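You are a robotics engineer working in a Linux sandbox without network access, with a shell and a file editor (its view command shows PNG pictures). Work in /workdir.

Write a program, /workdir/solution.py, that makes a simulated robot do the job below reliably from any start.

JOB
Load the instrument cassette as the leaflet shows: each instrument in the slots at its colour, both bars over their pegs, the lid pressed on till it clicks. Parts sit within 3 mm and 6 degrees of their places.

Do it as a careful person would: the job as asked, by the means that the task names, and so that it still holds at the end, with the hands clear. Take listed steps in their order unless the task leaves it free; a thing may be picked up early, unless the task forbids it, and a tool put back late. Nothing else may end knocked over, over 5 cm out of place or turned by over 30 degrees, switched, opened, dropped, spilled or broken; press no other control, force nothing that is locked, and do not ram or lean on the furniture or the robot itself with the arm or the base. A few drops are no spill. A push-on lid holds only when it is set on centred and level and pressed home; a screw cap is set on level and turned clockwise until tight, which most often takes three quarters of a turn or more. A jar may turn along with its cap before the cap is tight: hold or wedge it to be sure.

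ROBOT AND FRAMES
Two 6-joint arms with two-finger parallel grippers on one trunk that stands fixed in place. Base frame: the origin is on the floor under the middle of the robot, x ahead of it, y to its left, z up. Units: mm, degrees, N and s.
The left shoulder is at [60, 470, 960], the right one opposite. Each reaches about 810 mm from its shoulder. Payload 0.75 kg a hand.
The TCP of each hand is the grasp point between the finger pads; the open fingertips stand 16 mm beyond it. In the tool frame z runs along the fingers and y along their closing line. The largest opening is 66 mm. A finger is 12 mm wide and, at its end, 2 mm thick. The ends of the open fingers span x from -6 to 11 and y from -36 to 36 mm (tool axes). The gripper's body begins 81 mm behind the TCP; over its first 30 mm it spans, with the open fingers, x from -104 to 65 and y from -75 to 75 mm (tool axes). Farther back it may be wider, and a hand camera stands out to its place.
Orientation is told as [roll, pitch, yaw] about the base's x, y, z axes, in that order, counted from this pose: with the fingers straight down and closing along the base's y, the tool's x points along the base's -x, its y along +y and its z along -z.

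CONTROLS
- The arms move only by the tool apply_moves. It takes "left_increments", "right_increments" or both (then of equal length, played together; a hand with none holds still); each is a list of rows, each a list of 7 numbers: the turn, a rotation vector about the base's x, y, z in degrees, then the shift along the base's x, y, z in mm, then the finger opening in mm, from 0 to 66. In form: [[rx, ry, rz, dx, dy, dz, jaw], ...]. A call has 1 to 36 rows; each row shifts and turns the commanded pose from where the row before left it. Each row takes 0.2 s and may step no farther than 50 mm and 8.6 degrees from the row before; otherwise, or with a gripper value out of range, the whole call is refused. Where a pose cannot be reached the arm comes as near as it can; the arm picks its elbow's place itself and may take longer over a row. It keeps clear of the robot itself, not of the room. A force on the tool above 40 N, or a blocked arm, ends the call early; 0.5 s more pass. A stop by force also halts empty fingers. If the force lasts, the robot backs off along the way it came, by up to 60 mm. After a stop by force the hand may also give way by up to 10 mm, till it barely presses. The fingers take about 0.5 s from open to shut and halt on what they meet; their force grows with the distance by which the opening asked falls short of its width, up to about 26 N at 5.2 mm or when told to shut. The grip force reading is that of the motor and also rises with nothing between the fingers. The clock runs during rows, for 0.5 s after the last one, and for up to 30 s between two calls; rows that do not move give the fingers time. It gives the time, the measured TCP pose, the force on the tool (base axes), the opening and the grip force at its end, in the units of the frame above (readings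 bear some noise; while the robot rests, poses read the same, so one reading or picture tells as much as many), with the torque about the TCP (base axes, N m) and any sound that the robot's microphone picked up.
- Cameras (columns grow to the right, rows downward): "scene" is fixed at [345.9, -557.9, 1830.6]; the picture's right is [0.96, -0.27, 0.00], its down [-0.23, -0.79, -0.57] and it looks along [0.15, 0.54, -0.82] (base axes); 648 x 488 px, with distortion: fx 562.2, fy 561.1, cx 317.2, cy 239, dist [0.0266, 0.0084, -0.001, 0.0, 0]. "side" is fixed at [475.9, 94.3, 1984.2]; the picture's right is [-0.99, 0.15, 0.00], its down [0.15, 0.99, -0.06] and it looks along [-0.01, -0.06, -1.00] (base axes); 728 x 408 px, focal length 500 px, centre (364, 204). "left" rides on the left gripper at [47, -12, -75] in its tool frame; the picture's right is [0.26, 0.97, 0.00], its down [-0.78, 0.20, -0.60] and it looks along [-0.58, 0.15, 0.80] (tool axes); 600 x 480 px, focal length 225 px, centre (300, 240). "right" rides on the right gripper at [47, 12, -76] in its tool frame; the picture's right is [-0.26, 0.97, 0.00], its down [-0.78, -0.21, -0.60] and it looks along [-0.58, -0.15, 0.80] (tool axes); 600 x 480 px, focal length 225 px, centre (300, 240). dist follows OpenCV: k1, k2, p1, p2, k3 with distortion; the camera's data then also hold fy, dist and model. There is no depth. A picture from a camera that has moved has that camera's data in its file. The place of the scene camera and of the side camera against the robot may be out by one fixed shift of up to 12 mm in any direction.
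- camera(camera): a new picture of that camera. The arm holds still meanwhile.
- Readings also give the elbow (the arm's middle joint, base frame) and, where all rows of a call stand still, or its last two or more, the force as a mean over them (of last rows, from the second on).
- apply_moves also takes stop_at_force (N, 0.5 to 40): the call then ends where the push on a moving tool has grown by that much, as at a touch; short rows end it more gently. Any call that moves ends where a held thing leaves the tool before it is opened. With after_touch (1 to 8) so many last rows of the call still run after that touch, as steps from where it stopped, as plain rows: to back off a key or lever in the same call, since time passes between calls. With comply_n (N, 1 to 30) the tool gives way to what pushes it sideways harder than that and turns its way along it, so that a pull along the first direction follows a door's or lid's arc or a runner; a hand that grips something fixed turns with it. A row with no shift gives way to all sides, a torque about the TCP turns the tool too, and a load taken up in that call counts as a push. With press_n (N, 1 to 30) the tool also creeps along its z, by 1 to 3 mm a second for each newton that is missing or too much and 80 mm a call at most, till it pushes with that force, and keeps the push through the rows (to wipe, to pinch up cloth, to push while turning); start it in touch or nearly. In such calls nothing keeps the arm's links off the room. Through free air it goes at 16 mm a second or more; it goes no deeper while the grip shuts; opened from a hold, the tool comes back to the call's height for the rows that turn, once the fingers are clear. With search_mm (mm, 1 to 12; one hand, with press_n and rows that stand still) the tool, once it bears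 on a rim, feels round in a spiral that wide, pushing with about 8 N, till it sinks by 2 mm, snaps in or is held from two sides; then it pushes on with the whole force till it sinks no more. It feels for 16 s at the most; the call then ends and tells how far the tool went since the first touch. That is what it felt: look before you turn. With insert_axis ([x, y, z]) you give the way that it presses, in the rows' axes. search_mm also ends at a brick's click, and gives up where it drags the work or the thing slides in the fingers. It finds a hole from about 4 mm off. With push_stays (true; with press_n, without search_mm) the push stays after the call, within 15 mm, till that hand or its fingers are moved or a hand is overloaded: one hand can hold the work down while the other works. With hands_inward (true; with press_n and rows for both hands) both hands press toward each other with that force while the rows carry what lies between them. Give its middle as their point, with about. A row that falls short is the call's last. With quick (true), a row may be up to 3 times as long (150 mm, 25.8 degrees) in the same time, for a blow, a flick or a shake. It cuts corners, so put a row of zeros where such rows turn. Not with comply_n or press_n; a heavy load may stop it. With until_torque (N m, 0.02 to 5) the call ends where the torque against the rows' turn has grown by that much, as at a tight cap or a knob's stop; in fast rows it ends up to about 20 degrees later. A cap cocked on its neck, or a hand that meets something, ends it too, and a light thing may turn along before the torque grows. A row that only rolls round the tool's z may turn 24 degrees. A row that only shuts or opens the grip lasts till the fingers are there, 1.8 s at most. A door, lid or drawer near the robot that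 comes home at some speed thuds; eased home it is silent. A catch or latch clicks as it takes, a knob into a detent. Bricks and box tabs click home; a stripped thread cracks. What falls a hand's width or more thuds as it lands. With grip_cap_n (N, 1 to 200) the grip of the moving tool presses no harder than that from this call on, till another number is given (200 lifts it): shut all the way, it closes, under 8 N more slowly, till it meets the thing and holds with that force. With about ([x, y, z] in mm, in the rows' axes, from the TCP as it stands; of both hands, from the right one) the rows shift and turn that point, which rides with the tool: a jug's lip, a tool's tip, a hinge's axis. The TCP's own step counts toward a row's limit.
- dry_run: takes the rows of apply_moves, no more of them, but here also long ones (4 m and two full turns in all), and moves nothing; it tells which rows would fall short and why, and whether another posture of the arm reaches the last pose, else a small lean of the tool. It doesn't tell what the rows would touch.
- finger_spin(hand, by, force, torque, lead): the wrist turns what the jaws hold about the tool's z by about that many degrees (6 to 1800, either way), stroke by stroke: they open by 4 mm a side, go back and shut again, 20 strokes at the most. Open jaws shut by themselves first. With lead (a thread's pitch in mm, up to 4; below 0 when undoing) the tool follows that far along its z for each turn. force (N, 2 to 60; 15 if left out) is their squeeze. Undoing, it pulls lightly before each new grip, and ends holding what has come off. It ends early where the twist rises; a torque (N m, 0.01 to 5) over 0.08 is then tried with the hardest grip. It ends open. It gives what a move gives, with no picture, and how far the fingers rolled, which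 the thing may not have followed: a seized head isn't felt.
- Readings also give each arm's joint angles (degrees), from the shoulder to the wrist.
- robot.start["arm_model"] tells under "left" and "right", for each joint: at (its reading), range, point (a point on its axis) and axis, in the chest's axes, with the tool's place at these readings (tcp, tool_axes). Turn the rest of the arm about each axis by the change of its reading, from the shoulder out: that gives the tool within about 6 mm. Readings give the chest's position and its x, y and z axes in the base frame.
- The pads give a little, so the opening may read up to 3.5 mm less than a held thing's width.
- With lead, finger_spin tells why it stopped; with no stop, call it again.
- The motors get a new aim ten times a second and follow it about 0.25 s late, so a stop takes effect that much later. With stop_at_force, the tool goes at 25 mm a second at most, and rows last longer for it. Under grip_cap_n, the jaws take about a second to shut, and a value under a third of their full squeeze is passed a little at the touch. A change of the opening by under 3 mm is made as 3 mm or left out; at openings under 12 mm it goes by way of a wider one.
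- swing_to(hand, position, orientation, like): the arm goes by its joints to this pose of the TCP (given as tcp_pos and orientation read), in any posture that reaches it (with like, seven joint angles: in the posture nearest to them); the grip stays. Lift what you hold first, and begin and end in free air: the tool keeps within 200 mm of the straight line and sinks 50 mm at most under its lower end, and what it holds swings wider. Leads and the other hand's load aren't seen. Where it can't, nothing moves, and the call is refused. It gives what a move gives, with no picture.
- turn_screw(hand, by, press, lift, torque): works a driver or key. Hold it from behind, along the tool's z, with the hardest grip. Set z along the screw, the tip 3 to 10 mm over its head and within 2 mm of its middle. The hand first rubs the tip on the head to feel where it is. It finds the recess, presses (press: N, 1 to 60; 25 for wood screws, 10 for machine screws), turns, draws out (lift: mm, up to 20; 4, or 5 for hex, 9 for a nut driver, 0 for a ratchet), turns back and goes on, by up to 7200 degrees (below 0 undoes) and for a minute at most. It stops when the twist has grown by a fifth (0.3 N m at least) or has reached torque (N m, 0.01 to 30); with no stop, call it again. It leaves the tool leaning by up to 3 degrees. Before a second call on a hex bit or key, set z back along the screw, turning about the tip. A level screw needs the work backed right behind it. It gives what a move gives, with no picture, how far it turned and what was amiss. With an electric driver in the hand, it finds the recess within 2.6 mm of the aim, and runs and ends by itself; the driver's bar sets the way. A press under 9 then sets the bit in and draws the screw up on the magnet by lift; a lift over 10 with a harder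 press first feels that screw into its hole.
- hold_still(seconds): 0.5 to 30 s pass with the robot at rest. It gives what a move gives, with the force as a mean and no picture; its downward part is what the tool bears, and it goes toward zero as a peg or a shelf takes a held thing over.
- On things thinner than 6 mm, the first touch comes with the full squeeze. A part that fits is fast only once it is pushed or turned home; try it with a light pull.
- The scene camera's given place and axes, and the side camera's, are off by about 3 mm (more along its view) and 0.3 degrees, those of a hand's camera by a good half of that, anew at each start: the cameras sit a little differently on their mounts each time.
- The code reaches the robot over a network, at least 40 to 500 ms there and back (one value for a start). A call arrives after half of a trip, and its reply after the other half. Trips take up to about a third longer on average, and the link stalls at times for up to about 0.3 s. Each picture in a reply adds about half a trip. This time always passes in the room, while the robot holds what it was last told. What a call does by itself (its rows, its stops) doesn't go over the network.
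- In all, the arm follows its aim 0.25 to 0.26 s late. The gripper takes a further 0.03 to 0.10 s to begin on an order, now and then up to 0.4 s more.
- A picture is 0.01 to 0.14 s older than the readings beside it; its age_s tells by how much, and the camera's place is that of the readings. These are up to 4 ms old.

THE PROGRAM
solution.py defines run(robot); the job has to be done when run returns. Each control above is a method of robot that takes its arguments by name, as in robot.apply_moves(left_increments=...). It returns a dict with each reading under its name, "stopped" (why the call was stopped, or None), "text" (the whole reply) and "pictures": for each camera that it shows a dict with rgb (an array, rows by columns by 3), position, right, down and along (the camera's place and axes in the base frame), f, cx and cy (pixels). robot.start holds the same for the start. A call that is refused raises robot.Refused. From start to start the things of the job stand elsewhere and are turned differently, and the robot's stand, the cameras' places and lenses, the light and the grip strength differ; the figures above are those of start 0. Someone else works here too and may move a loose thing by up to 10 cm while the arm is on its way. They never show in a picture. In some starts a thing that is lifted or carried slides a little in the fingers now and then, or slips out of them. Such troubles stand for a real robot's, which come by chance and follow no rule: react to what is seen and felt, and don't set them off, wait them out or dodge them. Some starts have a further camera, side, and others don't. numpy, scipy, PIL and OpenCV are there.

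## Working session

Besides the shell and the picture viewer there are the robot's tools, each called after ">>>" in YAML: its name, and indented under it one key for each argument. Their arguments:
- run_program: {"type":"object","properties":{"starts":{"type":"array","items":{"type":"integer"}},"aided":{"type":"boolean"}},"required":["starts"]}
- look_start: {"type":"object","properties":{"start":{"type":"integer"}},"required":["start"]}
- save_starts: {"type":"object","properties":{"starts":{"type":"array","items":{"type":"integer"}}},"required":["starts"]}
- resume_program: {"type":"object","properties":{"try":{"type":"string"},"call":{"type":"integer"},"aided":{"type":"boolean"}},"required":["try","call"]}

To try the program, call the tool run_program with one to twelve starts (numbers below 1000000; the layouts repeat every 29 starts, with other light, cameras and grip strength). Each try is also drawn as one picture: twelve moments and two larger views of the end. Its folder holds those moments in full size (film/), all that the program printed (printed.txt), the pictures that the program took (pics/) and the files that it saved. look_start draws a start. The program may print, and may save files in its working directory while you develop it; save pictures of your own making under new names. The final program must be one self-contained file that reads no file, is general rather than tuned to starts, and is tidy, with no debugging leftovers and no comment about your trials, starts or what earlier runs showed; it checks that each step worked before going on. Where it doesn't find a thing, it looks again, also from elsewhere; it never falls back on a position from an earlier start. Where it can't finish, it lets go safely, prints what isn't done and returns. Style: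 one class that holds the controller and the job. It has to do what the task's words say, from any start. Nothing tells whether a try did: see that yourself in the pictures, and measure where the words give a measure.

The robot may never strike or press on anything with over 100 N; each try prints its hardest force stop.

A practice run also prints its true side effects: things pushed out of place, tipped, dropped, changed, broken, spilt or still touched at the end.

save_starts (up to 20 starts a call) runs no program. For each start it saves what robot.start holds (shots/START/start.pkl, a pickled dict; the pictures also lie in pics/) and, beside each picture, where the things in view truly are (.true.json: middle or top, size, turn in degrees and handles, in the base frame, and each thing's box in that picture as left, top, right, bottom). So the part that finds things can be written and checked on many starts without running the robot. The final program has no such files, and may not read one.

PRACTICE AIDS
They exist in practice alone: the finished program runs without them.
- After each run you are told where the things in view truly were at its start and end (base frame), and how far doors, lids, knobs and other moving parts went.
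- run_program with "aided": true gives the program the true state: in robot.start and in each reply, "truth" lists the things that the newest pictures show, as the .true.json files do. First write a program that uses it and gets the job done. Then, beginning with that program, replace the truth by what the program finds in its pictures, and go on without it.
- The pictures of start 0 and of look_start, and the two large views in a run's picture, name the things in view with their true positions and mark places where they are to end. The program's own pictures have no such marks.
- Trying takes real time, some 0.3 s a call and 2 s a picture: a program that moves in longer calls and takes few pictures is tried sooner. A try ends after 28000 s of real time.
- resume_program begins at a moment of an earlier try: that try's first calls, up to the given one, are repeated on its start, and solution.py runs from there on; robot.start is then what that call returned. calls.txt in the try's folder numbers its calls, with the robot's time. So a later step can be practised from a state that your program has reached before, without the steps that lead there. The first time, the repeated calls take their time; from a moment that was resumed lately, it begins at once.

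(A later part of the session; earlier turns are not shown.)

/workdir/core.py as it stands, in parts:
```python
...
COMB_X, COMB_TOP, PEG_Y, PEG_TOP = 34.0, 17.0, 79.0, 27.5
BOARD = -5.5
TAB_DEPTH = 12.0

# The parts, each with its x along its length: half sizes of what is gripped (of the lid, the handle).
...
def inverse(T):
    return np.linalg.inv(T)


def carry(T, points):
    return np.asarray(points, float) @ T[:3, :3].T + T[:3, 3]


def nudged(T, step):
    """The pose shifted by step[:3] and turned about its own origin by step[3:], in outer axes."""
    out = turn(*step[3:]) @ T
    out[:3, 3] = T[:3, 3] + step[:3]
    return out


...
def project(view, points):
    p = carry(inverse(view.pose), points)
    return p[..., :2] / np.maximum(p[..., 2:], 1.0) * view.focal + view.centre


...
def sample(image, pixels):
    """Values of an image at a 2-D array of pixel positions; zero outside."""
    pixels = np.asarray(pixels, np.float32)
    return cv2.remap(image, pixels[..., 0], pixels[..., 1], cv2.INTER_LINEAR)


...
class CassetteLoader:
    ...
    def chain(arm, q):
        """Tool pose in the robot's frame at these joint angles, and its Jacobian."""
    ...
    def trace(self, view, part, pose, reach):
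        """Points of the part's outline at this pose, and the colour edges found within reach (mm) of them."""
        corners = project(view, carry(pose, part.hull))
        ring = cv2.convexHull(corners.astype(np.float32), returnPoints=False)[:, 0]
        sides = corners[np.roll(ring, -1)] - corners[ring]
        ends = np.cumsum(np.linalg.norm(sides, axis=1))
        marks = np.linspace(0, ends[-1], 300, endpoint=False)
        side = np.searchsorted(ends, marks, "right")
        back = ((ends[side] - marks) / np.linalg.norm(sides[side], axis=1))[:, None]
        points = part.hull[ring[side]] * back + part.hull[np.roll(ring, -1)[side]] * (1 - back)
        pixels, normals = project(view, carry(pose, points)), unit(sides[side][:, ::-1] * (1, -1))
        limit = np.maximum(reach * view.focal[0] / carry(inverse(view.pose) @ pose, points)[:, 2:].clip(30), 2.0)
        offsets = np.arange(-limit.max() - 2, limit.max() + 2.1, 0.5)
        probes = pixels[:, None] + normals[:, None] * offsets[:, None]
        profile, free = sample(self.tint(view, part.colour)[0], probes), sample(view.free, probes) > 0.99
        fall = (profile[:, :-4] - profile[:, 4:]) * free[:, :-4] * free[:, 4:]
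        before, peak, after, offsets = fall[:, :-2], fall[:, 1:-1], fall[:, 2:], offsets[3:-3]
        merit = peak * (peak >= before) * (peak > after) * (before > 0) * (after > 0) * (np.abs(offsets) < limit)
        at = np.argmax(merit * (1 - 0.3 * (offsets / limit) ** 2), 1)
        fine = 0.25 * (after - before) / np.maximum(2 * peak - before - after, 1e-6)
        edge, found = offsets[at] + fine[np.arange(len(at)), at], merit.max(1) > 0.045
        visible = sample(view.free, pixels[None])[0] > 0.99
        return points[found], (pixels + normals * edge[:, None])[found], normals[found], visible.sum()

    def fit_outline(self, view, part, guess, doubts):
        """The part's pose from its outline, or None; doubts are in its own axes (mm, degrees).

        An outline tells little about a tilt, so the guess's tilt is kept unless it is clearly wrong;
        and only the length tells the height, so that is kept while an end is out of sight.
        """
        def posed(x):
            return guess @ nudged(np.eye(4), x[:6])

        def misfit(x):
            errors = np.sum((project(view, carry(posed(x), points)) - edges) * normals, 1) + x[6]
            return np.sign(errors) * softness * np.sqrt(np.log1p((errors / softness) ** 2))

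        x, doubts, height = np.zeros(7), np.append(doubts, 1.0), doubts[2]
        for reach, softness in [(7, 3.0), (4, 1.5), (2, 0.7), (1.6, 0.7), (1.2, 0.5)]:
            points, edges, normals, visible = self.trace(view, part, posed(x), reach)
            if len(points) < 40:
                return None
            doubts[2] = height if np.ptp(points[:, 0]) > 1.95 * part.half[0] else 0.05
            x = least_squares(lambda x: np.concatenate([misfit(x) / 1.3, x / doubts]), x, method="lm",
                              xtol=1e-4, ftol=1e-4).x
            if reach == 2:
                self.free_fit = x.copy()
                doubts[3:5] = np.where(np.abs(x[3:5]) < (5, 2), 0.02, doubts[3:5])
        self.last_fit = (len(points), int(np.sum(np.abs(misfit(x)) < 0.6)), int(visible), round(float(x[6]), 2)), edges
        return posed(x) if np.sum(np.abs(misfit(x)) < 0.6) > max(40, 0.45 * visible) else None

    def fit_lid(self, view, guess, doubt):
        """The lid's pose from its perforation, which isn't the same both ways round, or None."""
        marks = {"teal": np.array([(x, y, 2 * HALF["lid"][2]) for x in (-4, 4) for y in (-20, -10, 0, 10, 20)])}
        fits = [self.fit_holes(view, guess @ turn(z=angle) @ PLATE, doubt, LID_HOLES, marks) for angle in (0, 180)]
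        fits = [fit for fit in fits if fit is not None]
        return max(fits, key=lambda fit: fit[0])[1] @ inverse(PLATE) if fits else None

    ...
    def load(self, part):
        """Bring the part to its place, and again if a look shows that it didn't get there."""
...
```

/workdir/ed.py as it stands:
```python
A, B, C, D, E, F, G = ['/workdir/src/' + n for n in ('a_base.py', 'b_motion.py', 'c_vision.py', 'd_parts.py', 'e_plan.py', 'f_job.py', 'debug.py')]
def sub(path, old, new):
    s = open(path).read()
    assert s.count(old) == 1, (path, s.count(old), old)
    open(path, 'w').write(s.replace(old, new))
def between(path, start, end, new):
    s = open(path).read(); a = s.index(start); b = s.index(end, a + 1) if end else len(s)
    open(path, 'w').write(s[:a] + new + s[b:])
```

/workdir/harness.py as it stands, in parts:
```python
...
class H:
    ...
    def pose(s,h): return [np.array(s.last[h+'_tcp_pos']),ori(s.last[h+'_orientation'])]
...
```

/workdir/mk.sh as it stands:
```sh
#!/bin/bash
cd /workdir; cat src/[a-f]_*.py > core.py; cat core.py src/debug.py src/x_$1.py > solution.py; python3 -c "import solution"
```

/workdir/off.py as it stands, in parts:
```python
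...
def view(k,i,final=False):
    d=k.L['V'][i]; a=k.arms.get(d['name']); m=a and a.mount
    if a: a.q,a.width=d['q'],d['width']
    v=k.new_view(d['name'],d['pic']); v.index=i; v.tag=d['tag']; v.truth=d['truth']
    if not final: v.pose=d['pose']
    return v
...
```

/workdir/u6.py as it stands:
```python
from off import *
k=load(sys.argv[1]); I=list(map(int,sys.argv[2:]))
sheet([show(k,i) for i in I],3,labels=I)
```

```bash
cd /workdir && cat > p1.py <<'EOF'
from ed import *
sub(D, '''        visible = sample(view.free, pixels[None])[0] > 0.99
        return points[found], (pixels + normals * edge[:, None])[found], normals[found], visible.sum()
''', '''        visible = sample(view.free, pixels[None])[0] > 0.99
        return points[found], (pixels + normals * edge[:, None])[found], normals[found], visible.sum()

    @staticmethod
    def sharpened(view, edges, normals):
        """The edge points moved along their normals to where the colours of both sides mix evenly."""
        offsets = np.arange(-2.5, 2.6, 0.25)[:, None]
        for _ in range(2):
            colours = sample(view.rgb, edges[:, None] + normals[:, None] * offsets)
            colours -= 0.6 * colours.mean(2, keepdims=True)
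            colours -= colours[:, -3:].mean(1, keepdims=True)
            inner = colours[:, :3].mean(1, keepdims=True)
            share = np.sum(colours * inner, 2) / (np.sum(inner ** 2, 2) + 1e-6)
            edges = edges + normals * (0.625 * np.sum(share.clip(0.3, 0.7) - 0.5, 1, keepdims=True)).clip(-1.5, 1.5)
        return edges
''')
between(D, '    def fit_outline', '    def fit_lid', '''    def fit_outline(self, view, part, guess, doubts):
        """The part's pose from its outline, or None; doubts are in its own axes (mm, degrees).

        An outline tells little about the roll, and little about height and pitch unless both ends
        are in sight: what it doesn't tell is kept from the guess unless that is clearly wrong.
        """
        def posed(x):
            return guess @ nudged(np.eye(4), x[:6])

        def misfit(x):
            errors = np.sum((project(view, carry(posed(x), points)) - edges) * normals, 1) + x[6]
            return np.sign(errors) * softness * np.sqrt(np.log1p((errors / softness) ** 2))

        x, doubts, height = np.zeros(7), np.append(doubts, 1.0), doubts[2]
        for reach, softness in [(7, 3.0), (4, 1.5), (2, 0.7), (1.6, 0.7), (1.2, 0.5)]:
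            points, edges, normals, visible = self.trace(view, part, posed(x), reach)
            if len(points) < 40:
                return None
            if reach <= 2:
                edges, doubts[6] = self.sharpened(view, edges, normals), BIAS
            whole = np.ptp(points[:, 0]) > 1.95 * part.half[0]
            doubts[2] = height if whole else 0.05
            x = least_squares(lambda x: np.concatenate([misfit(x) / 1.3, x / doubts]), x, method="lm",
                              xtol=1e-4, ftol=1e-4).x
            if reach == 2:
                self.free_fit = x.copy()
                doubts[3:5] = np.where(np.abs(x[3:5]) < (5, KEEP if whole else 2), 0.02, doubts[3:5])
        self.last_fit = (len(points), int(np.sum(np.abs(misfit(x)) < 0.6)), int(visible), round(float(x[6]), 2)), edges
        return posed(x) if np.sum(np.abs(misfit(x)) < 0.6) > max(40, 0.45 * visible) else None

''')
sub(A, 'BOARD = -5.5\n', 'BOARD = -5.5\nBIAS, KEEP = 0.3, 0.0\n')
EOF
python3 p1.py && ./mk.sh job && cat > e2.py <<'EOF'
from off import *
import core
for run in sys.argv[1:]:
    k=load(run); P={p.name:p for p in k.parts}; print(run)
    for i,d in enumerate(k.L['V']):
        for n,T in d['fits']:
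            if T is None or 'bar' not in n or i<13: continue
            v=view(k,i); C=d['cassette']; loc=inverse(C)@T
            st='hand' if d['load'] else 'in' if abs(loc[0,3])<40 and abs(loc[1,3])<70 else 'rest'
            s='%3d %s %4s'%(i,n[:3],st)
            for core.BIAS,core.KEEP in [(1,0),(.1,0),(.1,2)]:
                if st=='hand': r=k.fit_outline(v,P[n],T,(2.5,1,1,1.5,1.5,1))
                else: r=k.fit_outline(v,P[n],T,(8,8,8,2,1.5,8))
                if r is None: s+=' | none'; continue
                r=inverse(v.pose@inverse(k.arms[d['name']].given_mount))@r if st=='hand' else inverse(C)@r
                if st=='hand': s+=' | %6.1f %5.1f %5.1f p%5.1f'%(*r[:3,3],np.degrees(np.arcsin(r[2,0])))
                else: s+=' | %6.1f %5.1f %5.1f p%5.1f'%(*r[:3,3],np.degrees(np.arcsin(r[2,0])))
                s+=' b%5.2f'%k.last_fit[0][3]
            print(s, k.last_fit[0][:3])
EOF
python3 e2.py 020_start17 020_start8
```

```text
020_start17
 44 fir rest |  145.2 192.5   6.9 p  0.0 b-0.00 |  145.2 192.5   6.9 p  0.0 b-0.00 |  145.2 192.5   6.9 p  0.0 b-0.00 (300, 293, 300)
 45 fir rest |  145.2 193.5   6.9 p  0.7 b-0.04 |  145.2 193.4   6.8 p  0.7 b-0.01 |  145.3 195.1   6.8 p  2.1 b-0.02 (300, 270, 300)
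 46 fir hand |   -6.8  -0.3  -1.4 p 42.3 b 0.67 |   -6.9  -0.6  -4.1 p 42.3 b 0.12 |   -7.6  -0.5  -4.8 p 41.6 b 0.12 (235, 214, 238)
 47 fir hand |   -6.8  -0.3  -1.3 p 42.3 b 0.59 |   -6.8  -0.5  -3.5 p 42.3 b 0.09 |   -7.6  -0.4  -4.0 p 41.6 b 0.09 (234, 203, 240)
 48 fir   in |   33.9  -0.5  26.6 p  0.0 b-0.08 |   33.9  -0.5  26.6 p  0.0 b-0.04 |   33.9  -0.5  26.6 p  0.0 b-0.04 (163, 162, 165)
 49 fir   in |   33.9  -0.0  23.2 p  0.1 b-0.10 |   33.9  -0.0  23.1 p  0.1 b-0.05 |   33.9  -0.1  23.1 p  0.0 b-0.05 (300, 291, 300)
 50 fir   in |   33.8  -0.2  23.1 p  0.0 b-0.06 |   33.8  -0.2  23.1 p  0.0 b-0.03 |   33.8  -0.2  23.1 p  0.0 b-0.03 (300, 282, 300)
 51 fir hand |  -12.3  -0.8  -1.4 p 40.9 b-0.21 |  -12.3  -0.8  -0.7 p 40.9 b-0.05 |  -12.1  -0.8  -0.5 p 41.1 b-0.05 (242, 223, 244)
 52 fir hand |  -11.5  -0.9  -0.9 p 41.0 b-0.21 |  -11.6  -0.8  -0.4 p 41.0 b-0.06 |  -11.5  -0.8  -0.4 p 41.1 b-0.06 (241, 230, 249)
 53 fir   in |   33.8  -0.4  26.1 p  0.0 b-0.04 |   33.8  -0.4  26.1 p  0.0 b-0.02 |   33.8  -0.4  26.1 p  0.0 b-0.02 (164, 164, 165)
 54 fir   in |   33.7   0.4  23.3 p  0.4 b-0.14 |   33.7   0.5  23.2 p  0.4 b-0.06 |   33.7   0.0  23.2 p  0.0 b-0.06 (300, 288, 300)
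 55 fir   in |   33.8   0.2  23.2 p  0.1 b-0.10 |   33.8   0.3  23.2 p  0.1 b-0.05 |   33.8   0.2  23.2 p  0.0 b-0.05 (300, 281, 300)
 56 fir hand |  -10.5  -0.9  -1.4 p 40.9 b-0.01 |  -10.5  -0.8  -1.1 p 40.9 b 0.00 |  -10.5  -0.8  -1.1 p 40.9 b 0.00 (241, 213, 245)
 57 fir hand |  -10.5  -0.9  -2.1 p 41.0 b-0.15 |  -10.4  -0.8  -1.2 p 41.0 b-0.01 |  -10.5  -0.9  -1.6 p 40.9 b-0.03 (238, 229, 244)
 58 fir   in |   32.6   0.8  24.1 p  0.0 b 0.11 |   32.6   0.8  24.1 p  0.0 b 0.05 |   32.6   0.8  24.1 p  0.0 b 0.05 (162, 162, 165)
 59 sec rest |  147.3  -6.8   8.2 p  0.2 b-0.62 |  148.0  -7.4   4.5 p  2.2 b-0.15 |  147.4  -7.4   7.5 p  0.0 b-0.22 (299, 275, 300)
 60 sec rest |  147.6  -6.7   8.3 p  0.0 b-1.25 |  146.9  -7.3   8.3 p  0.0 b 0.00 |  146.9  -7.3   8.3 p  0.0 b 0.00 (229, 161, 229)
 61 sec rest |  150.1  -7.0  -0.1 p  0.0 b-0.41 |  152.4 -11.2  -8.2 p  0.2 b-0.11 |  152.4 -11.3  -8.2 p -0.0 b-0.11 (253, 252, 298)
 62 sec rest |  146.8  -8.7   6.8 p -0.1 b 0.15 |  146.8  -8.4   7.6 p -0.5 b 0.04 |  146.8  -8.5   6.8 p -0.0 b 0.08 (293, 292, 300)
 63 sec rest |  147.2  -9.0   6.0 p  0.3 b 0.24 |  147.1  -8.5   7.3 p -0.2 b 0.05 |  147.1  -8.6   7.3 p -0.0 b 0.05 (285, 279, 286)
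 64 sec hand |   65.0  -3.4  66.6 p 43.8 b 0.24 |   64.9  -3.3  66.5 p 43.8 b 0.06 |   64.9  -3.3  66.5 p 43.8 b 0.06 (132, 123, 152)
 65 sec hand |   65.0  -3.2  66.7 p 43.8 b 0.25 |   64.9  -3.2  66.6 p 43.8 b 0.07 |   64.9  -3.2  66.6 p 43.8 b 0.07 (133, 119, 154)
 66 sec rest |   44.6  48.5  38.7 p -0.3 b-0.14 |   44.5  48.6  38.4 p -0.2 b-0.06 |   44.4  48.7  38.4 p -0.0 b-0.06 (274, 264, 300)
 67 sec rest |   44.7  48.7  38.4 p  0.0 b-0.15 |   44.7  48.6  38.2 p -0.1 b-0.06 |   44.7  48.6  38.3 p -0.0 b-0.06 (278, 261, 300)
 68 sec rest |   44.7  48.5  38.4 p  0.0 b-0.21 |   44.9  48.3  38.1 p -0.2 b-0.09 |   44.8  48.5  38.2 p -0.0 b-0.09 (275, 261, 300)
 69 sec hand |  -10.5  -0.7  -0.1 p 29.1 b-0.04 |  -10.5  -0.7  -0.0 p 29.1 b-0.01 |  -10.4  -0.7  -0.0 p 29.2 b-0.01 (254, 242, 260)
 70 sec hand |  -10.4  -0.8  -0.2 p 29.1 b-0.10 |  -10.4  -0.8  -0.1 p 29.2 b-0.04 |  -10.4  -0.8  -0.1 p 29.2 b-0.04 (252, 239, 260)
 71 sec hand |  -10.3  -1.1  -0.7 p 30.2 b-0.08 |  -10.3  -1.1  -0.6 p 30.3 b-0.03 |  -11.5  -1.1  -1.6 p 29.2 b-0.04 (253, 240, 257)
 72 sec hand |  -10.3  -1.1  -1.0 p 30.7 b-0.10 |  -10.3  -1.1  -0.9 p 30.8 b-0.04 |  -12.0  -1.2  -2.3 p 29.2 b-0.04 (252, 236, 254)
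 73 sec hand |  -10.4  -1.1  -1.0 p 30.4 b-0.10 |  -10.4  -1.1  -0.9 p 30.5 b-0.04 |  -11.8  -1.2  -2.0 p 29.2 b-0.05 (253, 244, 257)
 74 sec hand |  -10.2  -1.1  -1.2 p 30.5 b-0.13 |  -10.2  -1.1  -1.1 p 30.6 b-0.05 |  -11.8  -1.1  -2.3 p 29.2 b-0.04 (252, 235, 257)
 75 sec hand |  -10.3  -1.1  -0.8 p 29.6 b-0.13 |  -10.3  -1.1  -0.7 p 29.7 b-0.05 |  -10.9  -1.2  -1.2 p 29.1 b-0.05 (251, 234, 255)
 76 sec   in |  -30.6   0.5  28.7 p -0.0 b 0.12 |  -30.6   0.5  28.7 p -0.0 b 0.05 |  -30.6   0.5  28.7 p -0.0 b 0.05 (162, 160, 164)
 77 sec   in |  -29.8  -0.2  27.9 p -3.8 b-0.02 |  -29.8  -0.2  27.9 p -3.8 b-0.01 |  -29.8   1.0  28.1 p -2.7 b-0.02 (300, 288, 300)
 78 sec   in |  -29.8  -0.4  27.9 p -4.0 b-0.06 |  -29.8  -0.4  27.9 p -4.0 b-0.03 |  -29.7   1.1  28.2 p -2.7 b-0.04 (300, 288, 300)
 79 sec hand |  -13.6  -0.9   2.7 p 31.2 b 0.06 |  -13.6  -0.9   2.7 p 31.2 b 0.02 |  -14.4  -0.9   1.9 p 30.3 b 0.00 (250, 220, 256)
 80 sec hand |  -13.3  -0.8   2.8 p 31.4 b 0.01 |  -13.3  -0.8   2.8 p 31.4 b 0.00 |  -14.4  -0.9   1.9 p 30.3 b-0.02 (251, 239, 256)
 81 sec hand |  -13.2  -0.8   3.0 p 31.0 b-0.11 |  -13.2  -0.8   3.1 p 31.0 b-0.04 |  -13.9  -0.8   2.5 p 30.3 b-0.05 (251, 240, 257)
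 82 sec   in |  -34.1  -0.0  25.6 p  0.0 b 0.03 |  -34.1  -0.0  25.6 p  0.0 b 0.01 |  -34.1  -0.0  25.6 p  0.0 b 0.01 (162, 162, 164)
 83 fir   in |   34.2   0.2  23.5 p  0.1 b-0.09 |   34.3   0.3  23.4 p  0.2 b-0.03 |   34.3   0.2  23.4 p  0.0 b-0.03 (296, 258, 300)
 83 sec   in |  -33.9  -0.0  25.6 p -0.0 b-0.36 |  -33.9  -0.0  25.6 p -0.0 b-0.14 |  -33.9  -0.0  25.6 p -0.0 b-0.14 (203, 195, 205)
020_start8
 45 fir rest |  144.6 192.5   8.5 p -0.5 b 0.09 |  144.6 192.6   8.6 p -0.4 b 0.04 |  144.6 192.9   8.8 p -0.0 b 0.05 (300, 294, 300)
 46 fir rest |  144.5 192.7   8.5 p -0.3 b 0.12 |  144.5 192.8   8.6 p -0.2 b 0.05 |  144.5 193.0   8.7 p -0.0 b 0.05 (298, 293, 300)
 47 fir hand |  -13.6   0.0   1.1 p 28.6 b 0.18 |  -13.6   0.0   0.9 p 28.5 b 0.06 |  -11.8   0.1   2.5 p 30.3 b 0.05 (243, 211, 260)
 48 fir hand |  -13.5   0.0   0.9 p 28.5 b 0.11 |  -13.5   0.0   0.8 p 28.4 b 0.04 |  -11.6   0.1   2.4 p 30.3 b 0.04 (250, 219, 259)
 49 fir hand |  -13.4  -0.0  -0.4 p 30.0 b-0.05 |  -13.3  -0.0  -0.3 p 30.1 b-0.02 |  -13.0  -0.0  -0.1 p 30.3 b-0.02 (252, 239, 260)
 50 fir hand |  -12.8  -0.1  -1.5 p 31.3 b-0.17 |  -12.7  -0.1  -1.3 p 31.4 b-0.06 |  -13.9  -0.1  -2.3 p 30.3 b-0.07 (253, 236, 260)
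 51 fir hand |  -12.7  -0.1  -1.8 p 31.5 b-0.20 |  -12.7  -0.1  -1.6 p 31.6 b-0.07 |  -14.0  -0.2  -2.7 p 30.4 b-0.08 (244, 224, 261)
 52 fir   in |   34.3   2.0  26.1 p  0.0 b 0.21 |   34.3   2.0  26.1 p -0.0 b 0.09 |   34.3   2.0  26.1 p -0.0 b 0.09 (149, 149, 160)
 53 fir   in |   34.3   0.2  23.5 p  0.2 b 0.10 |   34.4   0.3  23.6 p  0.3 b 0.04 |   34.3  -0.0  23.5 p  0.0 b 0.05 (293, 286, 300)
 54 fir   in |   34.3   0.0  23.6 p  0.0 b 0.04 |   34.3   0.0  23.6 p  0.0 b 0.02 |   34.3  -0.0  23.6 p -0.0 b 0.02 (299, 286, 300)
 55 fir hand |  -13.4   0.3   1.4 p 30.0 b 0.11 |  -13.4   0.3   1.3 p 29.9 b 0.04 |  -13.2   0.3   1.5 p 30.1 b 0.04 (256, 235, 262)
 56 fir hand |  -13.0   0.3   1.4 p 30.2 b 0.06 |  -13.0   0.3   1.3 p 30.1 b 0.02 |  -13.0   0.3   1.3 p 30.1 b 0.02 (256, 239, 262)
 57 fir   in |   34.7  -1.1  26.8 p -0.0 b 0.20 |   34.7  -1.1  26.8 p -0.0 b 0.08 |   34.7  -1.1  26.8 p -0.0 b 0.08 (151, 151, 162)
 58 fir   in |   34.4   0.1  23.6 p  0.0 b 0.07 |   34.4   0.2  23.7 p  0.1 b 0.03 |   34.4   0.1  23.7 p -0.0 b 0.03 (288, 282, 300)
 59 fir   in |   34.4   0.0  23.5 p  0.0 b 0.00 |   34.4   0.0  23.5 p  0.0 b 0.00 |   34.4  -0.0  23.5 p -0.0 b 0.00 (298, 287, 300)
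 60 fir hand |  -14.5   0.1   2.4 p 30.8 b 0.04 |  -14.6   0.1   2.4 p 30.8 b 0.02 |  -14.6   0.1   2.3 p 30.7 b 0.02 (252, 241, 259)
 61 fir hand |  -16.4   0.1   4.3 p 29.6 b 0.12 |  -16.4   0.1   4.2 p 29.6 b 0.05 |  -15.3   0.1   5.1 p 30.7 b 0.05 (252, 242, 259)
 62 fir   in |   34.2  -1.3  26.2 p  0.0 b 0.21 |   34.2  -1.3  26.2 p -0.0 b 0.09 |   34.2  -1.3  26.2 p -0.0 b 0.09 (147, 147, 161)
 63 fir   in |   34.0   0.9  23.6 p  0.3 b 0.07 |   34.0   1.0  23.7 p  0.3 b 0.03 |   34.0   0.6  23.6 p  0.0 b 0.04 (297, 289, 300)
 64 fir   in |   34.1   0.7  23.7 p  0.1 b 0.11 |   34.1   0.8  23.8 p  0.2 b 0.05 |   34.1   0.6  23.7 p  0.0 b 0.05 (296, 284, 300)
 65 fir hand |  -14.7   0.3   2.5 p 29.5 b 0.08 |  -14.8   0.3   2.4 p 29.5 b 0.03 |  -14.3   0.3   2.8 p 29.9 b 0.04 (253, 224, 260)
 66 fir hand |  -14.5   0.3   2.7 p 29.7 b 0.09 |  -14.5   0.3   2.6 p 29.7 b 0.04 |  -14.3   0.3   2.8 p 29.9 b 0.04 (254, 246, 260)
 67 fir   in |   34.3   0.1  23.7 p  0.0 b 0.35 |   34.3   0.1  23.7 p -0.0 b 0.13 |   34.3   0.1  23.7 p -0.0 b 0.13 (137, 137, 162)
 68 sec rest |  145.5  -7.6   8.2 p -0.3 b 0.35 |  145.5  -8.1   8.9 p -1.0 b 0.15 |  145.5  -7.3   8.4 p -0.0 b 0.18 (291, 284, 300)
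 69 sec rest |  145.5  -7.3   8.4 p -0.1 b 0.28 |  145.5  -7.7   8.7 p -0.4 b 0.12 |  145.5  -7.3   8.6 p -0.0 b 0.13 (297, 288, 300)
 70 sec hand |    3.4   0.2  10.8 p 40.9 b-0.32 |    3.4   0.1  11.0 p 40.9 b-0.09 |    3.9   0.1  11.2 p 41.4 b-0.09 (252, 207, 259)
 71 sec hand |    3.3   0.1  10.8 p 40.7 b-0.25 |    3.1   0.2  10.9 p 40.7 b-0.09 |    4.0   0.1  11.3 p 41.4 b-0.10 (256, 227, 259)
 72 sec   in |  -34.2  -0.1  25.7 p  0.0 b 0.24 |  -34.2  -0.1  25.7 p  0.0 b 0.09 |  -34.2  -0.1  25.7 p  0.0 b 0.09 (143, 143, 162)
 73 fir   in |   34.7   0.5  23.3 p  0.7 b-0.22 |   34.8   0.5  22.9 p  0.7 b-0.08 |   34.7   0.0  23.1 p  0.0 b-0.08 (288, 276, 300)
 73 sec   in |  -33.8  -0.1  25.7 p  0.0 b 0.01 |  -33.8  -0.1  25.7 p  0.0 b 0.00 |  -33.8  -0.1  25.7 p  0.0 b 0.00 (201, 190, 207)
```

```bash
cd /workdir && python3 u6.py 020_start17 45 46 48 60 61 83
```

```text
(no output)
```

View /workdir/v/a.png

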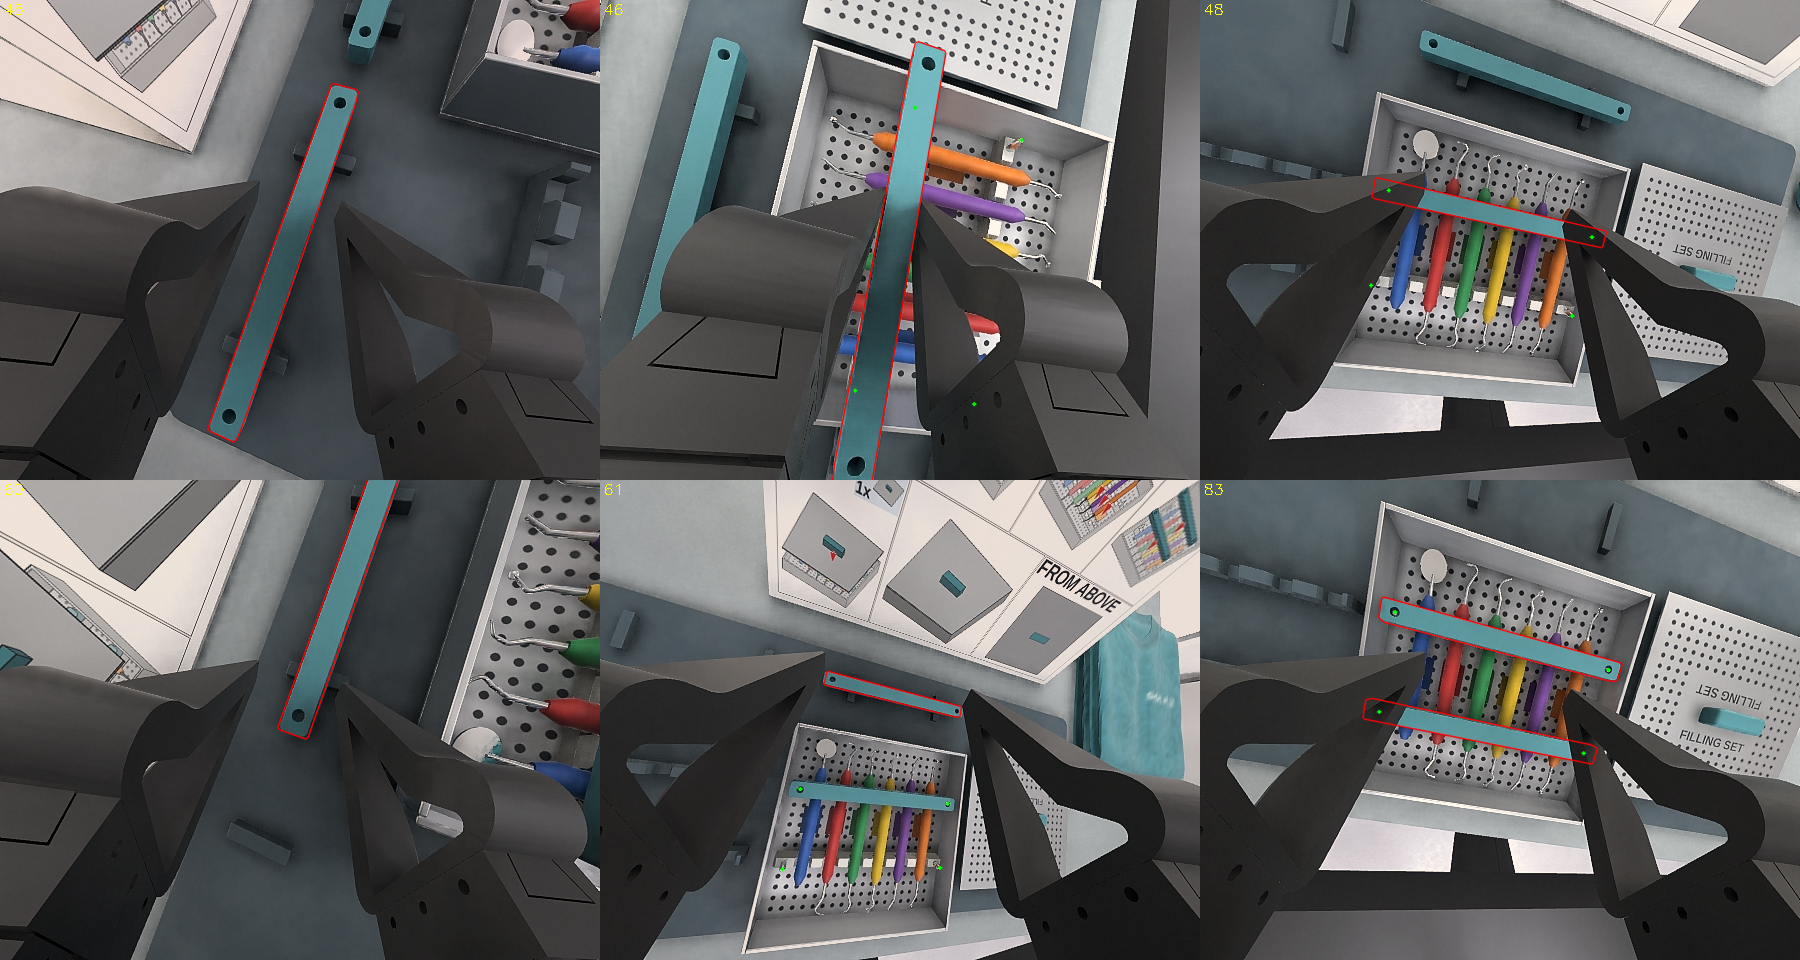

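```bash
cd /workdir && cat > e3.py <<'EOF'
from off import *
for run,I in [('020_start17',[47,52,57,65,70,72,74,80,81]),('020_start8',[48,56,71]),('020_start16',None),('018_start0',None)]:
    k=load(run)
    I=I or [i for i,d in enumerate(k.L['V']) if d['load'] and 'bar' in d['load']][1::2]
    for i in I:
        d=k.L['V'][i]; a=k.arms[d['name']]; T,J=k.chain(a,d['q']+a.offsets); pts_=carry(d['held'],[(79,0,0),(-79,0,0)])
        lev=carry(T,pts_)-T[:3,3]; rates=J[:3]+np.radians(np.cross(J[3:].T,lev[:,None])).transpose(0,2,1)
        S=rates[:,:2].reshape(-1,6)[:,3:]
        print(run,i,d['name'],d['q'],'sv',np.linalg.svd(S)[1],'dz/dq',rates[:,2,3:].round(1).ravel())
EOF
python3 e3.py; grep -h "settle False" runs/018*/log.txt runs/020*/log.txt | cut -c1-160; grep -h "settle True" runs/018*/log.txt runs/020*/log.txt | awk '{print $4}' | sort -n | uniq -c
```

```text
020_start17 47 left [ 30.38  46.6   47.61  41.4   71.79 101.01] sv [5.02 3.58 1.44] dz/dq [ 3.3 -1.   0.   0.8 -0.2  0. ]
020_start17 52 left [ 30.8   46.48  46.82  40.61  71.6  102.59] sv [5.02 3.66 1.48] dz/dq [ 3.2 -1.   0.   0.7 -0.3 -0. ]
020_start17 57 left [ 30.76  46.16  47.52  40.6   71.34 102.6 ] sv [5.01 3.63 1.47] dz/dq [ 3.2 -1.   0.   0.7 -0.3 -0. ]
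020_start17 65 left [ 28.47  10.77 106.01  42.11  27.4  120.11] sv [6.18 1.57 1.17] dz/dq [ 1.9 -3.1 -0.   1.  -1.5  0. ]
020_start17 70 left [ 37.5   33.73  65.45  28.72  67.39 109.03] sv [4.98 4.13 1.7 ] dz/dq [ 2.5 -1.2  0.   0.1 -0.1 -0. ]
020_start17 72 left [ 37.67  33.51  65.72  27.99  66.08 110.5 ] sv [4.93 4.08 1.7 ] dz/dq [ 2.4 -1.3  0.   0.1 -0.2 -0.1]
020_start17 74 left [ 37.9   34.08  64.18  28.08  66.98 111.  ] sv [4.92 4.1  1.71] dz/dq [ 2.4 -1.3  0.   0.1 -0.2 -0.1]
020_start17 80 left [ 37.31  33.11  65.86  29.4   66.14 110.2 ] sv [4.98 4.1  1.69] dz/dq [ 2.4 -1.3  0.   0.1 -0.1 -0. ]
020_start17 81 left [ 37.33  32.81  66.43  29.67  66.3  108.98] sv [4.99 4.1  1.69] dz/dq [ 2.5 -1.2  0.   0.1 -0.1 -0. ]
020_start8 48 left [ 31.04  34.23  64.43  22.1   59.73 126.59] sv [4.92 4.   1.67] dz/dq [ 2.1 -1.9  0.   0.1 -0.2 -0. ]
020_start8 56 left [ 31.12  34.73  63.92  22.11  60.23 125.6 ] sv [4.91 4.03 1.67] dz/dq [ 2.1 -1.8  0.   0.1 -0.2 -0. ]
020_start8 71 left [ 32.67  19.39  94.17  41.92  41.2  108.34] sv [5.21 2.71 1.29] dz/dq [ 2.4 -1.3  0.   0.7 -0.4 -0. ]
020_start16 47 left [ 37.1   48.76  41.47  40.99  66.99 113.81] sv [5.   3.68 1.48] dz/dq [ 3.  -1.5  0.   0.6 -0.3 -0. ]
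020_start16 52 right [ 41.14  23.94  87.61  46.16  39.41 111.67] sv [5.63 2.6  1.22] dz/dq [ 1.  -0.6 -0.   2.7 -1.6  0. ]
018_start0 58 left [ 35.11  44.08  49.18  30.19  66.4  121.28] sv [4.94 3.85 1.58] dz/dq [ 2.6 -1.7  0.   0.4 -0.3 -0. ]
018_start0 63 left [30.12 20.19 92.6  45.09 51.51 98.7 ] sv [6.57 2.9  1.13] dz/dq [ 3.8 -0.8  0.   1.7 -0.4 -0. ]
183    settle False 6 [-1.4 -1.5 -1.4 -1.4 -1.4 -1.4] -> [0.3 1.  1.4 0.4 1.  0.8] F [1.7, -0.4, -0.6]
177    settle False 10 [ 1.2 -1.   2.8  1.2 -1.2  2.8] -> [-1.  -0.5 -0.5 -1.  -0.4 -0.3] F [-2.0, 3.4, -0.6]
258    settle False 10 [-0.9 -0.4  0.3 -0.5 -0.4  0.7] -> [ 0.3 -1.4  1.3  0.6 -1.4  0.5] F [2.7, -2.0, -0.4]
258    settle False 10 [-1.2  1.9  0.6 -1.1  1.9  1.3] -> [ 0.3 -0.2  1.5 -0.7 -0.2  0.8] F [3.3, 2.8, -1.3]
344    settle False 10 [-0.3 -0.9  1.8  0.2 -0.4  1.8] -> [ 0.3 -0.8  2.6  0.4 -0.7  1.4] F [3.1, -2.1, -0.7]
381    settle False 10 [-2.  -2.1  0.8 -0.2 -2.1  0.7] -> [ 1.1 -0.3 -0.3  0.8 -0.3  0.3] F [2.9, -2.2, -1.5]
395    settle False 10 [-0.2  1.6  3.6  2.   1.6  3.6] -> [ 0.7 -1.5  2.4  0.5 -1.6 -0.3] F [4.0, -4.5, -1.2]
425    settle False 10 [2.6 0.1 6.3 2.1 0.1 5.9] -> [0.3 0.8 1.8 0.4 0.8 2. ] F [-1.5, 1.3, 10.2]
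477    settle False 10 [3.  0.1 2.8 0.4 0.  2.8] -> [ 0.1 -0.8 -0.9 -0.2 -0.8 -1.3] F [-2.2, 2.6, 1.3]
218    settle False 10 [-0.1 -1.3  3.5  0.2 -1.3  3.1] -> [ 0.1  1.5 -1.8  0.2  1.5  2.5] F [-2.1, 0.2, 0.1]
232    settle False 10 [3.5 3.8 2.5 1.6 3.7 1.6] -> [ 0.2 -1.1  3.1  0.4 -1.1  1.8] F [3.8, -0.9, -1.1]
     74 0
     48 1
     32 2
     13 3
     10 4
      4 5
      1 6
      3 7
      2 8
      1 9
      2 10
```

```bash
cd /workdir && grep -h "floor v" runs/018*/log.txt runs/020_start{8,16,13,23,24}/log.txt | grep -v None | sed 's/.*) \[//; s/\] mount.*//' | python3 -c "
import sys,numpy as np
a=np.array([list(map(float,l.split())) for l in sys.stdin]); r=np.hypot(a[:,0],a[:,1])
print(len(a)); print(np.percentile(r,[50,70,80,85,90,95])); print(np.percentile(abs(a[:,5]),[50,70,80,85,90,95]))"; grep -h "floor v" runs/020_start16/log.txt | cut -c1-150 | head -70
```

```text
351
[0.24596748 0.37013511 0.52009614 0.68073475 0.94894678 2.69700131]
[0.03 0.04 0.06 0.06 0.08 0.14]
  9     floor v1 r (51, 234, 320, 36, 36) [ 6.91 26.03 -2.88  2.49  0.56 -2.68] mount [-0.02 -0.01 -0.05]
 11     floor v2 r (45, 176, 283, 36, 36) [ 0.11  0.19 -0.18 -0.01  0.08  0.02] mount [ 0.56 -0.39  0.21]
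 13     floor v3 r (41, 169, 277, 36, 36) [-0.31  0.2   0.08 -0.03  0.05 -0.02] mount [ 1.    0.01 -0.71]
 15     floor v4 r (44, 162, 275, 36, 36) [-0.12 -0.24 -0.34 -0.   -0.1  -0.01] mount [ 1.08 -0.32 -0.57]
 21     floor v5 l (57, 216, 324, 36, 36) [ 4.06  2.86 -3.62 -3.77  1.17 -1.05] mount [-0.02  0.08 -0.04]
 23     floor v6 l (47, 172, 284, 36, 36) [-1.78  1.45 -0.91  0.05  0.34  0.13] mount [-1.72  0.64 -0.4 ]
 25     floor v7 l (48, 182, 269, 31, 31) [-0.34 -0.46 -0.57  0.1   0.09 -0.09] mount [-1.92  0.22  1.25]
 27     floor v8 l (50, 194, 283, 33, 33) [-0.16  0.03 -0.19 -0.13  0.09 -0.01] mount [-1.68  0.53  0.77]
 29     floor v9 l (53, 197, 277, 24, 24) [ 0.09 -0.11  0.16  0.05  0.04 -0.02] mount [-1.8   0.46  1.03]
 32     floor v10 l (17, 29, 49, 0, 0) [-0.39  0.66 -0.62 -0.05  0.06  0.06] mount [-2.02  0.43  0.53]
 35     floor v11 l (66, 216, 324, 36, 36) [-0.09  0.2  -0.4  -0.05  0.05  0.06] mount [-1.8   0.67  1.46]
 42     floor v12 r (63, 184, 276, 36, 36) [-0.1   0.23  0.11  0.09  0.05  0.02] mount [ 1.1  -0.22 -0.8 ]
 49     floor v13 l (44, 99, 169, 25, 26) [-0.42 -0.21 -0.18  0.01  0.06 -0.04] mount [-2.04  0.44  0.91]
 51     floor v14 l (45, 94, 155, 29, 29) [-0.01  0.14 -0.11 -0.01  0.06  0.06] mount [-1.93  0.44  0.95]
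 61     floor v15 l (35, 95, 179, 14, 14) [-0.1  -0.13  0.07 -0.01 -0.04  0.  ] mount [-1.91  0.34  0.95]
 64     floor v16 l (36, 100, 179, 16, 16) [-0.05 -0.83  0.36 -0.14 -0.05 -0.06] mount [-2.27  0.15  0.34]
 73     floor v17 l (59, 193, 295, 30, 30) [-0.04  0.36 -0.01  0.04  0.09  0.01] mount [-1.89  0.45  0.66]
 76     floor v18 l None None mount [-1.89  0.45  0.66]
 78     floor v19 l None None mount [-1.89  0.45  0.66]
 85     floor v20 l (35, 91, 185, 18, 19) [-0.05 -0.11 -0.07  0.02 -0.07 -0.02] mount [-1.94  0.33  0.77]
 88     floor v21 l (37, 95, 190, 23, 23) [-0.01 -0.09 -0.15 -0.02  0.02  0.03] mount [-2.02  0.29  0.69]
 96     floor v22 l (54, 163, 277, 24, 24) [-0.09  0.08 -0.05  0.01  0.04 -0.04] mount [-1.9   0.37  0.59]
 99     floor v23 l (36, 50, 138, 25, 28) [0.15 0.34 0.25 0.03 0.11 0.11] mount [-1.77  0.32  0.53]
101     floor v24 l None None mount [-1.77  0.32  0.53]
107     floor v25 l (39, 80, 187, 22, 23) [-0.16 -0.09 -0.22  0.    0.03 -0.  ] mount [-1.91  0.26  0.66]
110     floor v26 l (42, 88, 189, 25, 26) [ 0.01 -0.16 -0.35  0.03  0.03  0.01] mount [-1.99  0.22  0.65]
116     floor v27 l (45, 132, 250, 18, 18) [-0.07 -0.14 -0.09 -0.02  0.03  0.01] mount [-1.99  0.27  0.58]
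119     floor v28 l (31, 41, 143, 23, 28) [-0.11  0.56 -0.05 -0.05  0.13  0.  ] mount [-2.21  0.08  1.82]
121     floor v29 l None None mount [-2.21  0.08  1.82]
127     floor v30 l (34, 70, 203, 22, 22) [ 0.09 -0.33  0.28 -0.02  0.02 -0.05] mount [-2.04  0.16  0.65]
130     floor v31 l (31, 56, 161, 22, 22) [ 0.02  0.04  0.31 -0.01 -0.06  0.01] mount [-2.11  0.12  0.78]
142     floor v32 l (51, 131, 240, 25, 25) [ 0.11  0.07  0.16 -0.08 -0.04  0.05] mount [-2.16  0.11  0.84]
145     floor v33 l (32, 49, 154, 23, 26) [0.27 0.49 0.01 0.04 0.12 0.09] mount [-1.61  0.28  0.45]
147     floor v34 l (28, 34, 132, 17, 20) [-0.11  0.14  0.09  0.02  0.05  0.08] mount [-1.72  0.12  0.84]
154     floor v35 l (34, 73, 198, 19, 19) [-0.05 -0.32  0.16 -0.02 -0.12 -0.04] mount [-1.89  0.17  0.99]
157     floor v36 l (31, 65, 199, 24, 24) [-0.17 -0.12  0.03  0.07  0.05 -0.  ] mount [-1.97  0.06  0.99]
169     floor v37 l (49, 133, 262, 28, 28) [ 0.   -0.14  0.21 -0.11  0.   -0.01] mount [-1.86  0.14  0.62]
172     floor v38 l None None mount [-1.86  0.14  0.62]
174     floor v39 l None None mount [-1.86  0.14  0.62]
182     floor v40 l (34, 63, 182, 19, 19) [-0.12 -0.08  0.09  0.01 -0.03 -0.06] mount [-1.75  0.15  0.93]
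185     floor v41 l (27, 63, 186, 19, 19) [-0.01 -0.4   0.04 -0.03 -0.04 -0.04] mount [-2.01  0.03  1.04]
195     floor v42 l (45, 123, 285, 31, 31) [ 0.1  -0.3   0.16 -0.03  0.03 -0.01] mount [-1.99  0.08  1.08]
198     floor v43 l (45, 121, 292, 29, 30) [-0.2   0.06 -0.07 -0.01  0.09 -0.  ] mount [-1.84  0.2   0.82]
204     floor v44 l None None mount [-1.84  0.2   0.82]
206     floor v45 l None None mount [-1.84  0.2   0.82]
214     floor v46 l (16, 32, 145, 12, 15) [-0.94 -0.    0.23 -0.17  0.21 -0.27] mount [-2.01  0.2   1.24]
217     floor v47 l (35, 45, 150, 14, 16) [ 0.27  0.08 -0.08 -0.25  0.11  0.03] mount [-1.57  0.19  1.29]
227     floor v48 l (60, 119, 299, 34, 34) [ 0.14 -0.04  0.28  0.02  0.05  0.01] mount [-1.85  0.12  1.1 ]
234     floor v49 r (3, 39, 206, 25, 30) None mount [ 1.1  -0.22 -0.8 ]
236     floor v50 r (0, 2, 0, 0, 0) None mount [ 1.1  -0.22 -0.8 ]
245     floor v51 r (33, 63, 211, 13, 22) [ 0.09 -0.21 -0.22 -0.08 -0.04 -0.04] mount [ 1.09 -0.27 -0.64]
248     floor v52 r (34, 74, 224, 14, 23) [ 0.05 -0.24 -0.03 -0.01  0.01 -0.01] mount [ 1.01 -0.26 -0.58]
264     floor v53 r (63, 108, 277, 32, 33) [-0.34 -0.01 -0.13  0.02 -0.01  0.01] mount [ 1.33 -0.19 -0.89]
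271     floor v54 l (74, 114, 296, 30, 31) [ 0.06 -0.13 -0.01  0.    0.04 -0.01] mount [-1.98  0.15  1.28]
278     floor v55 r None None mount [ 1.33 -0.19 -0.89]
280     floor v56 r None None mount [ 1.33 -0.19 -0.89]
```

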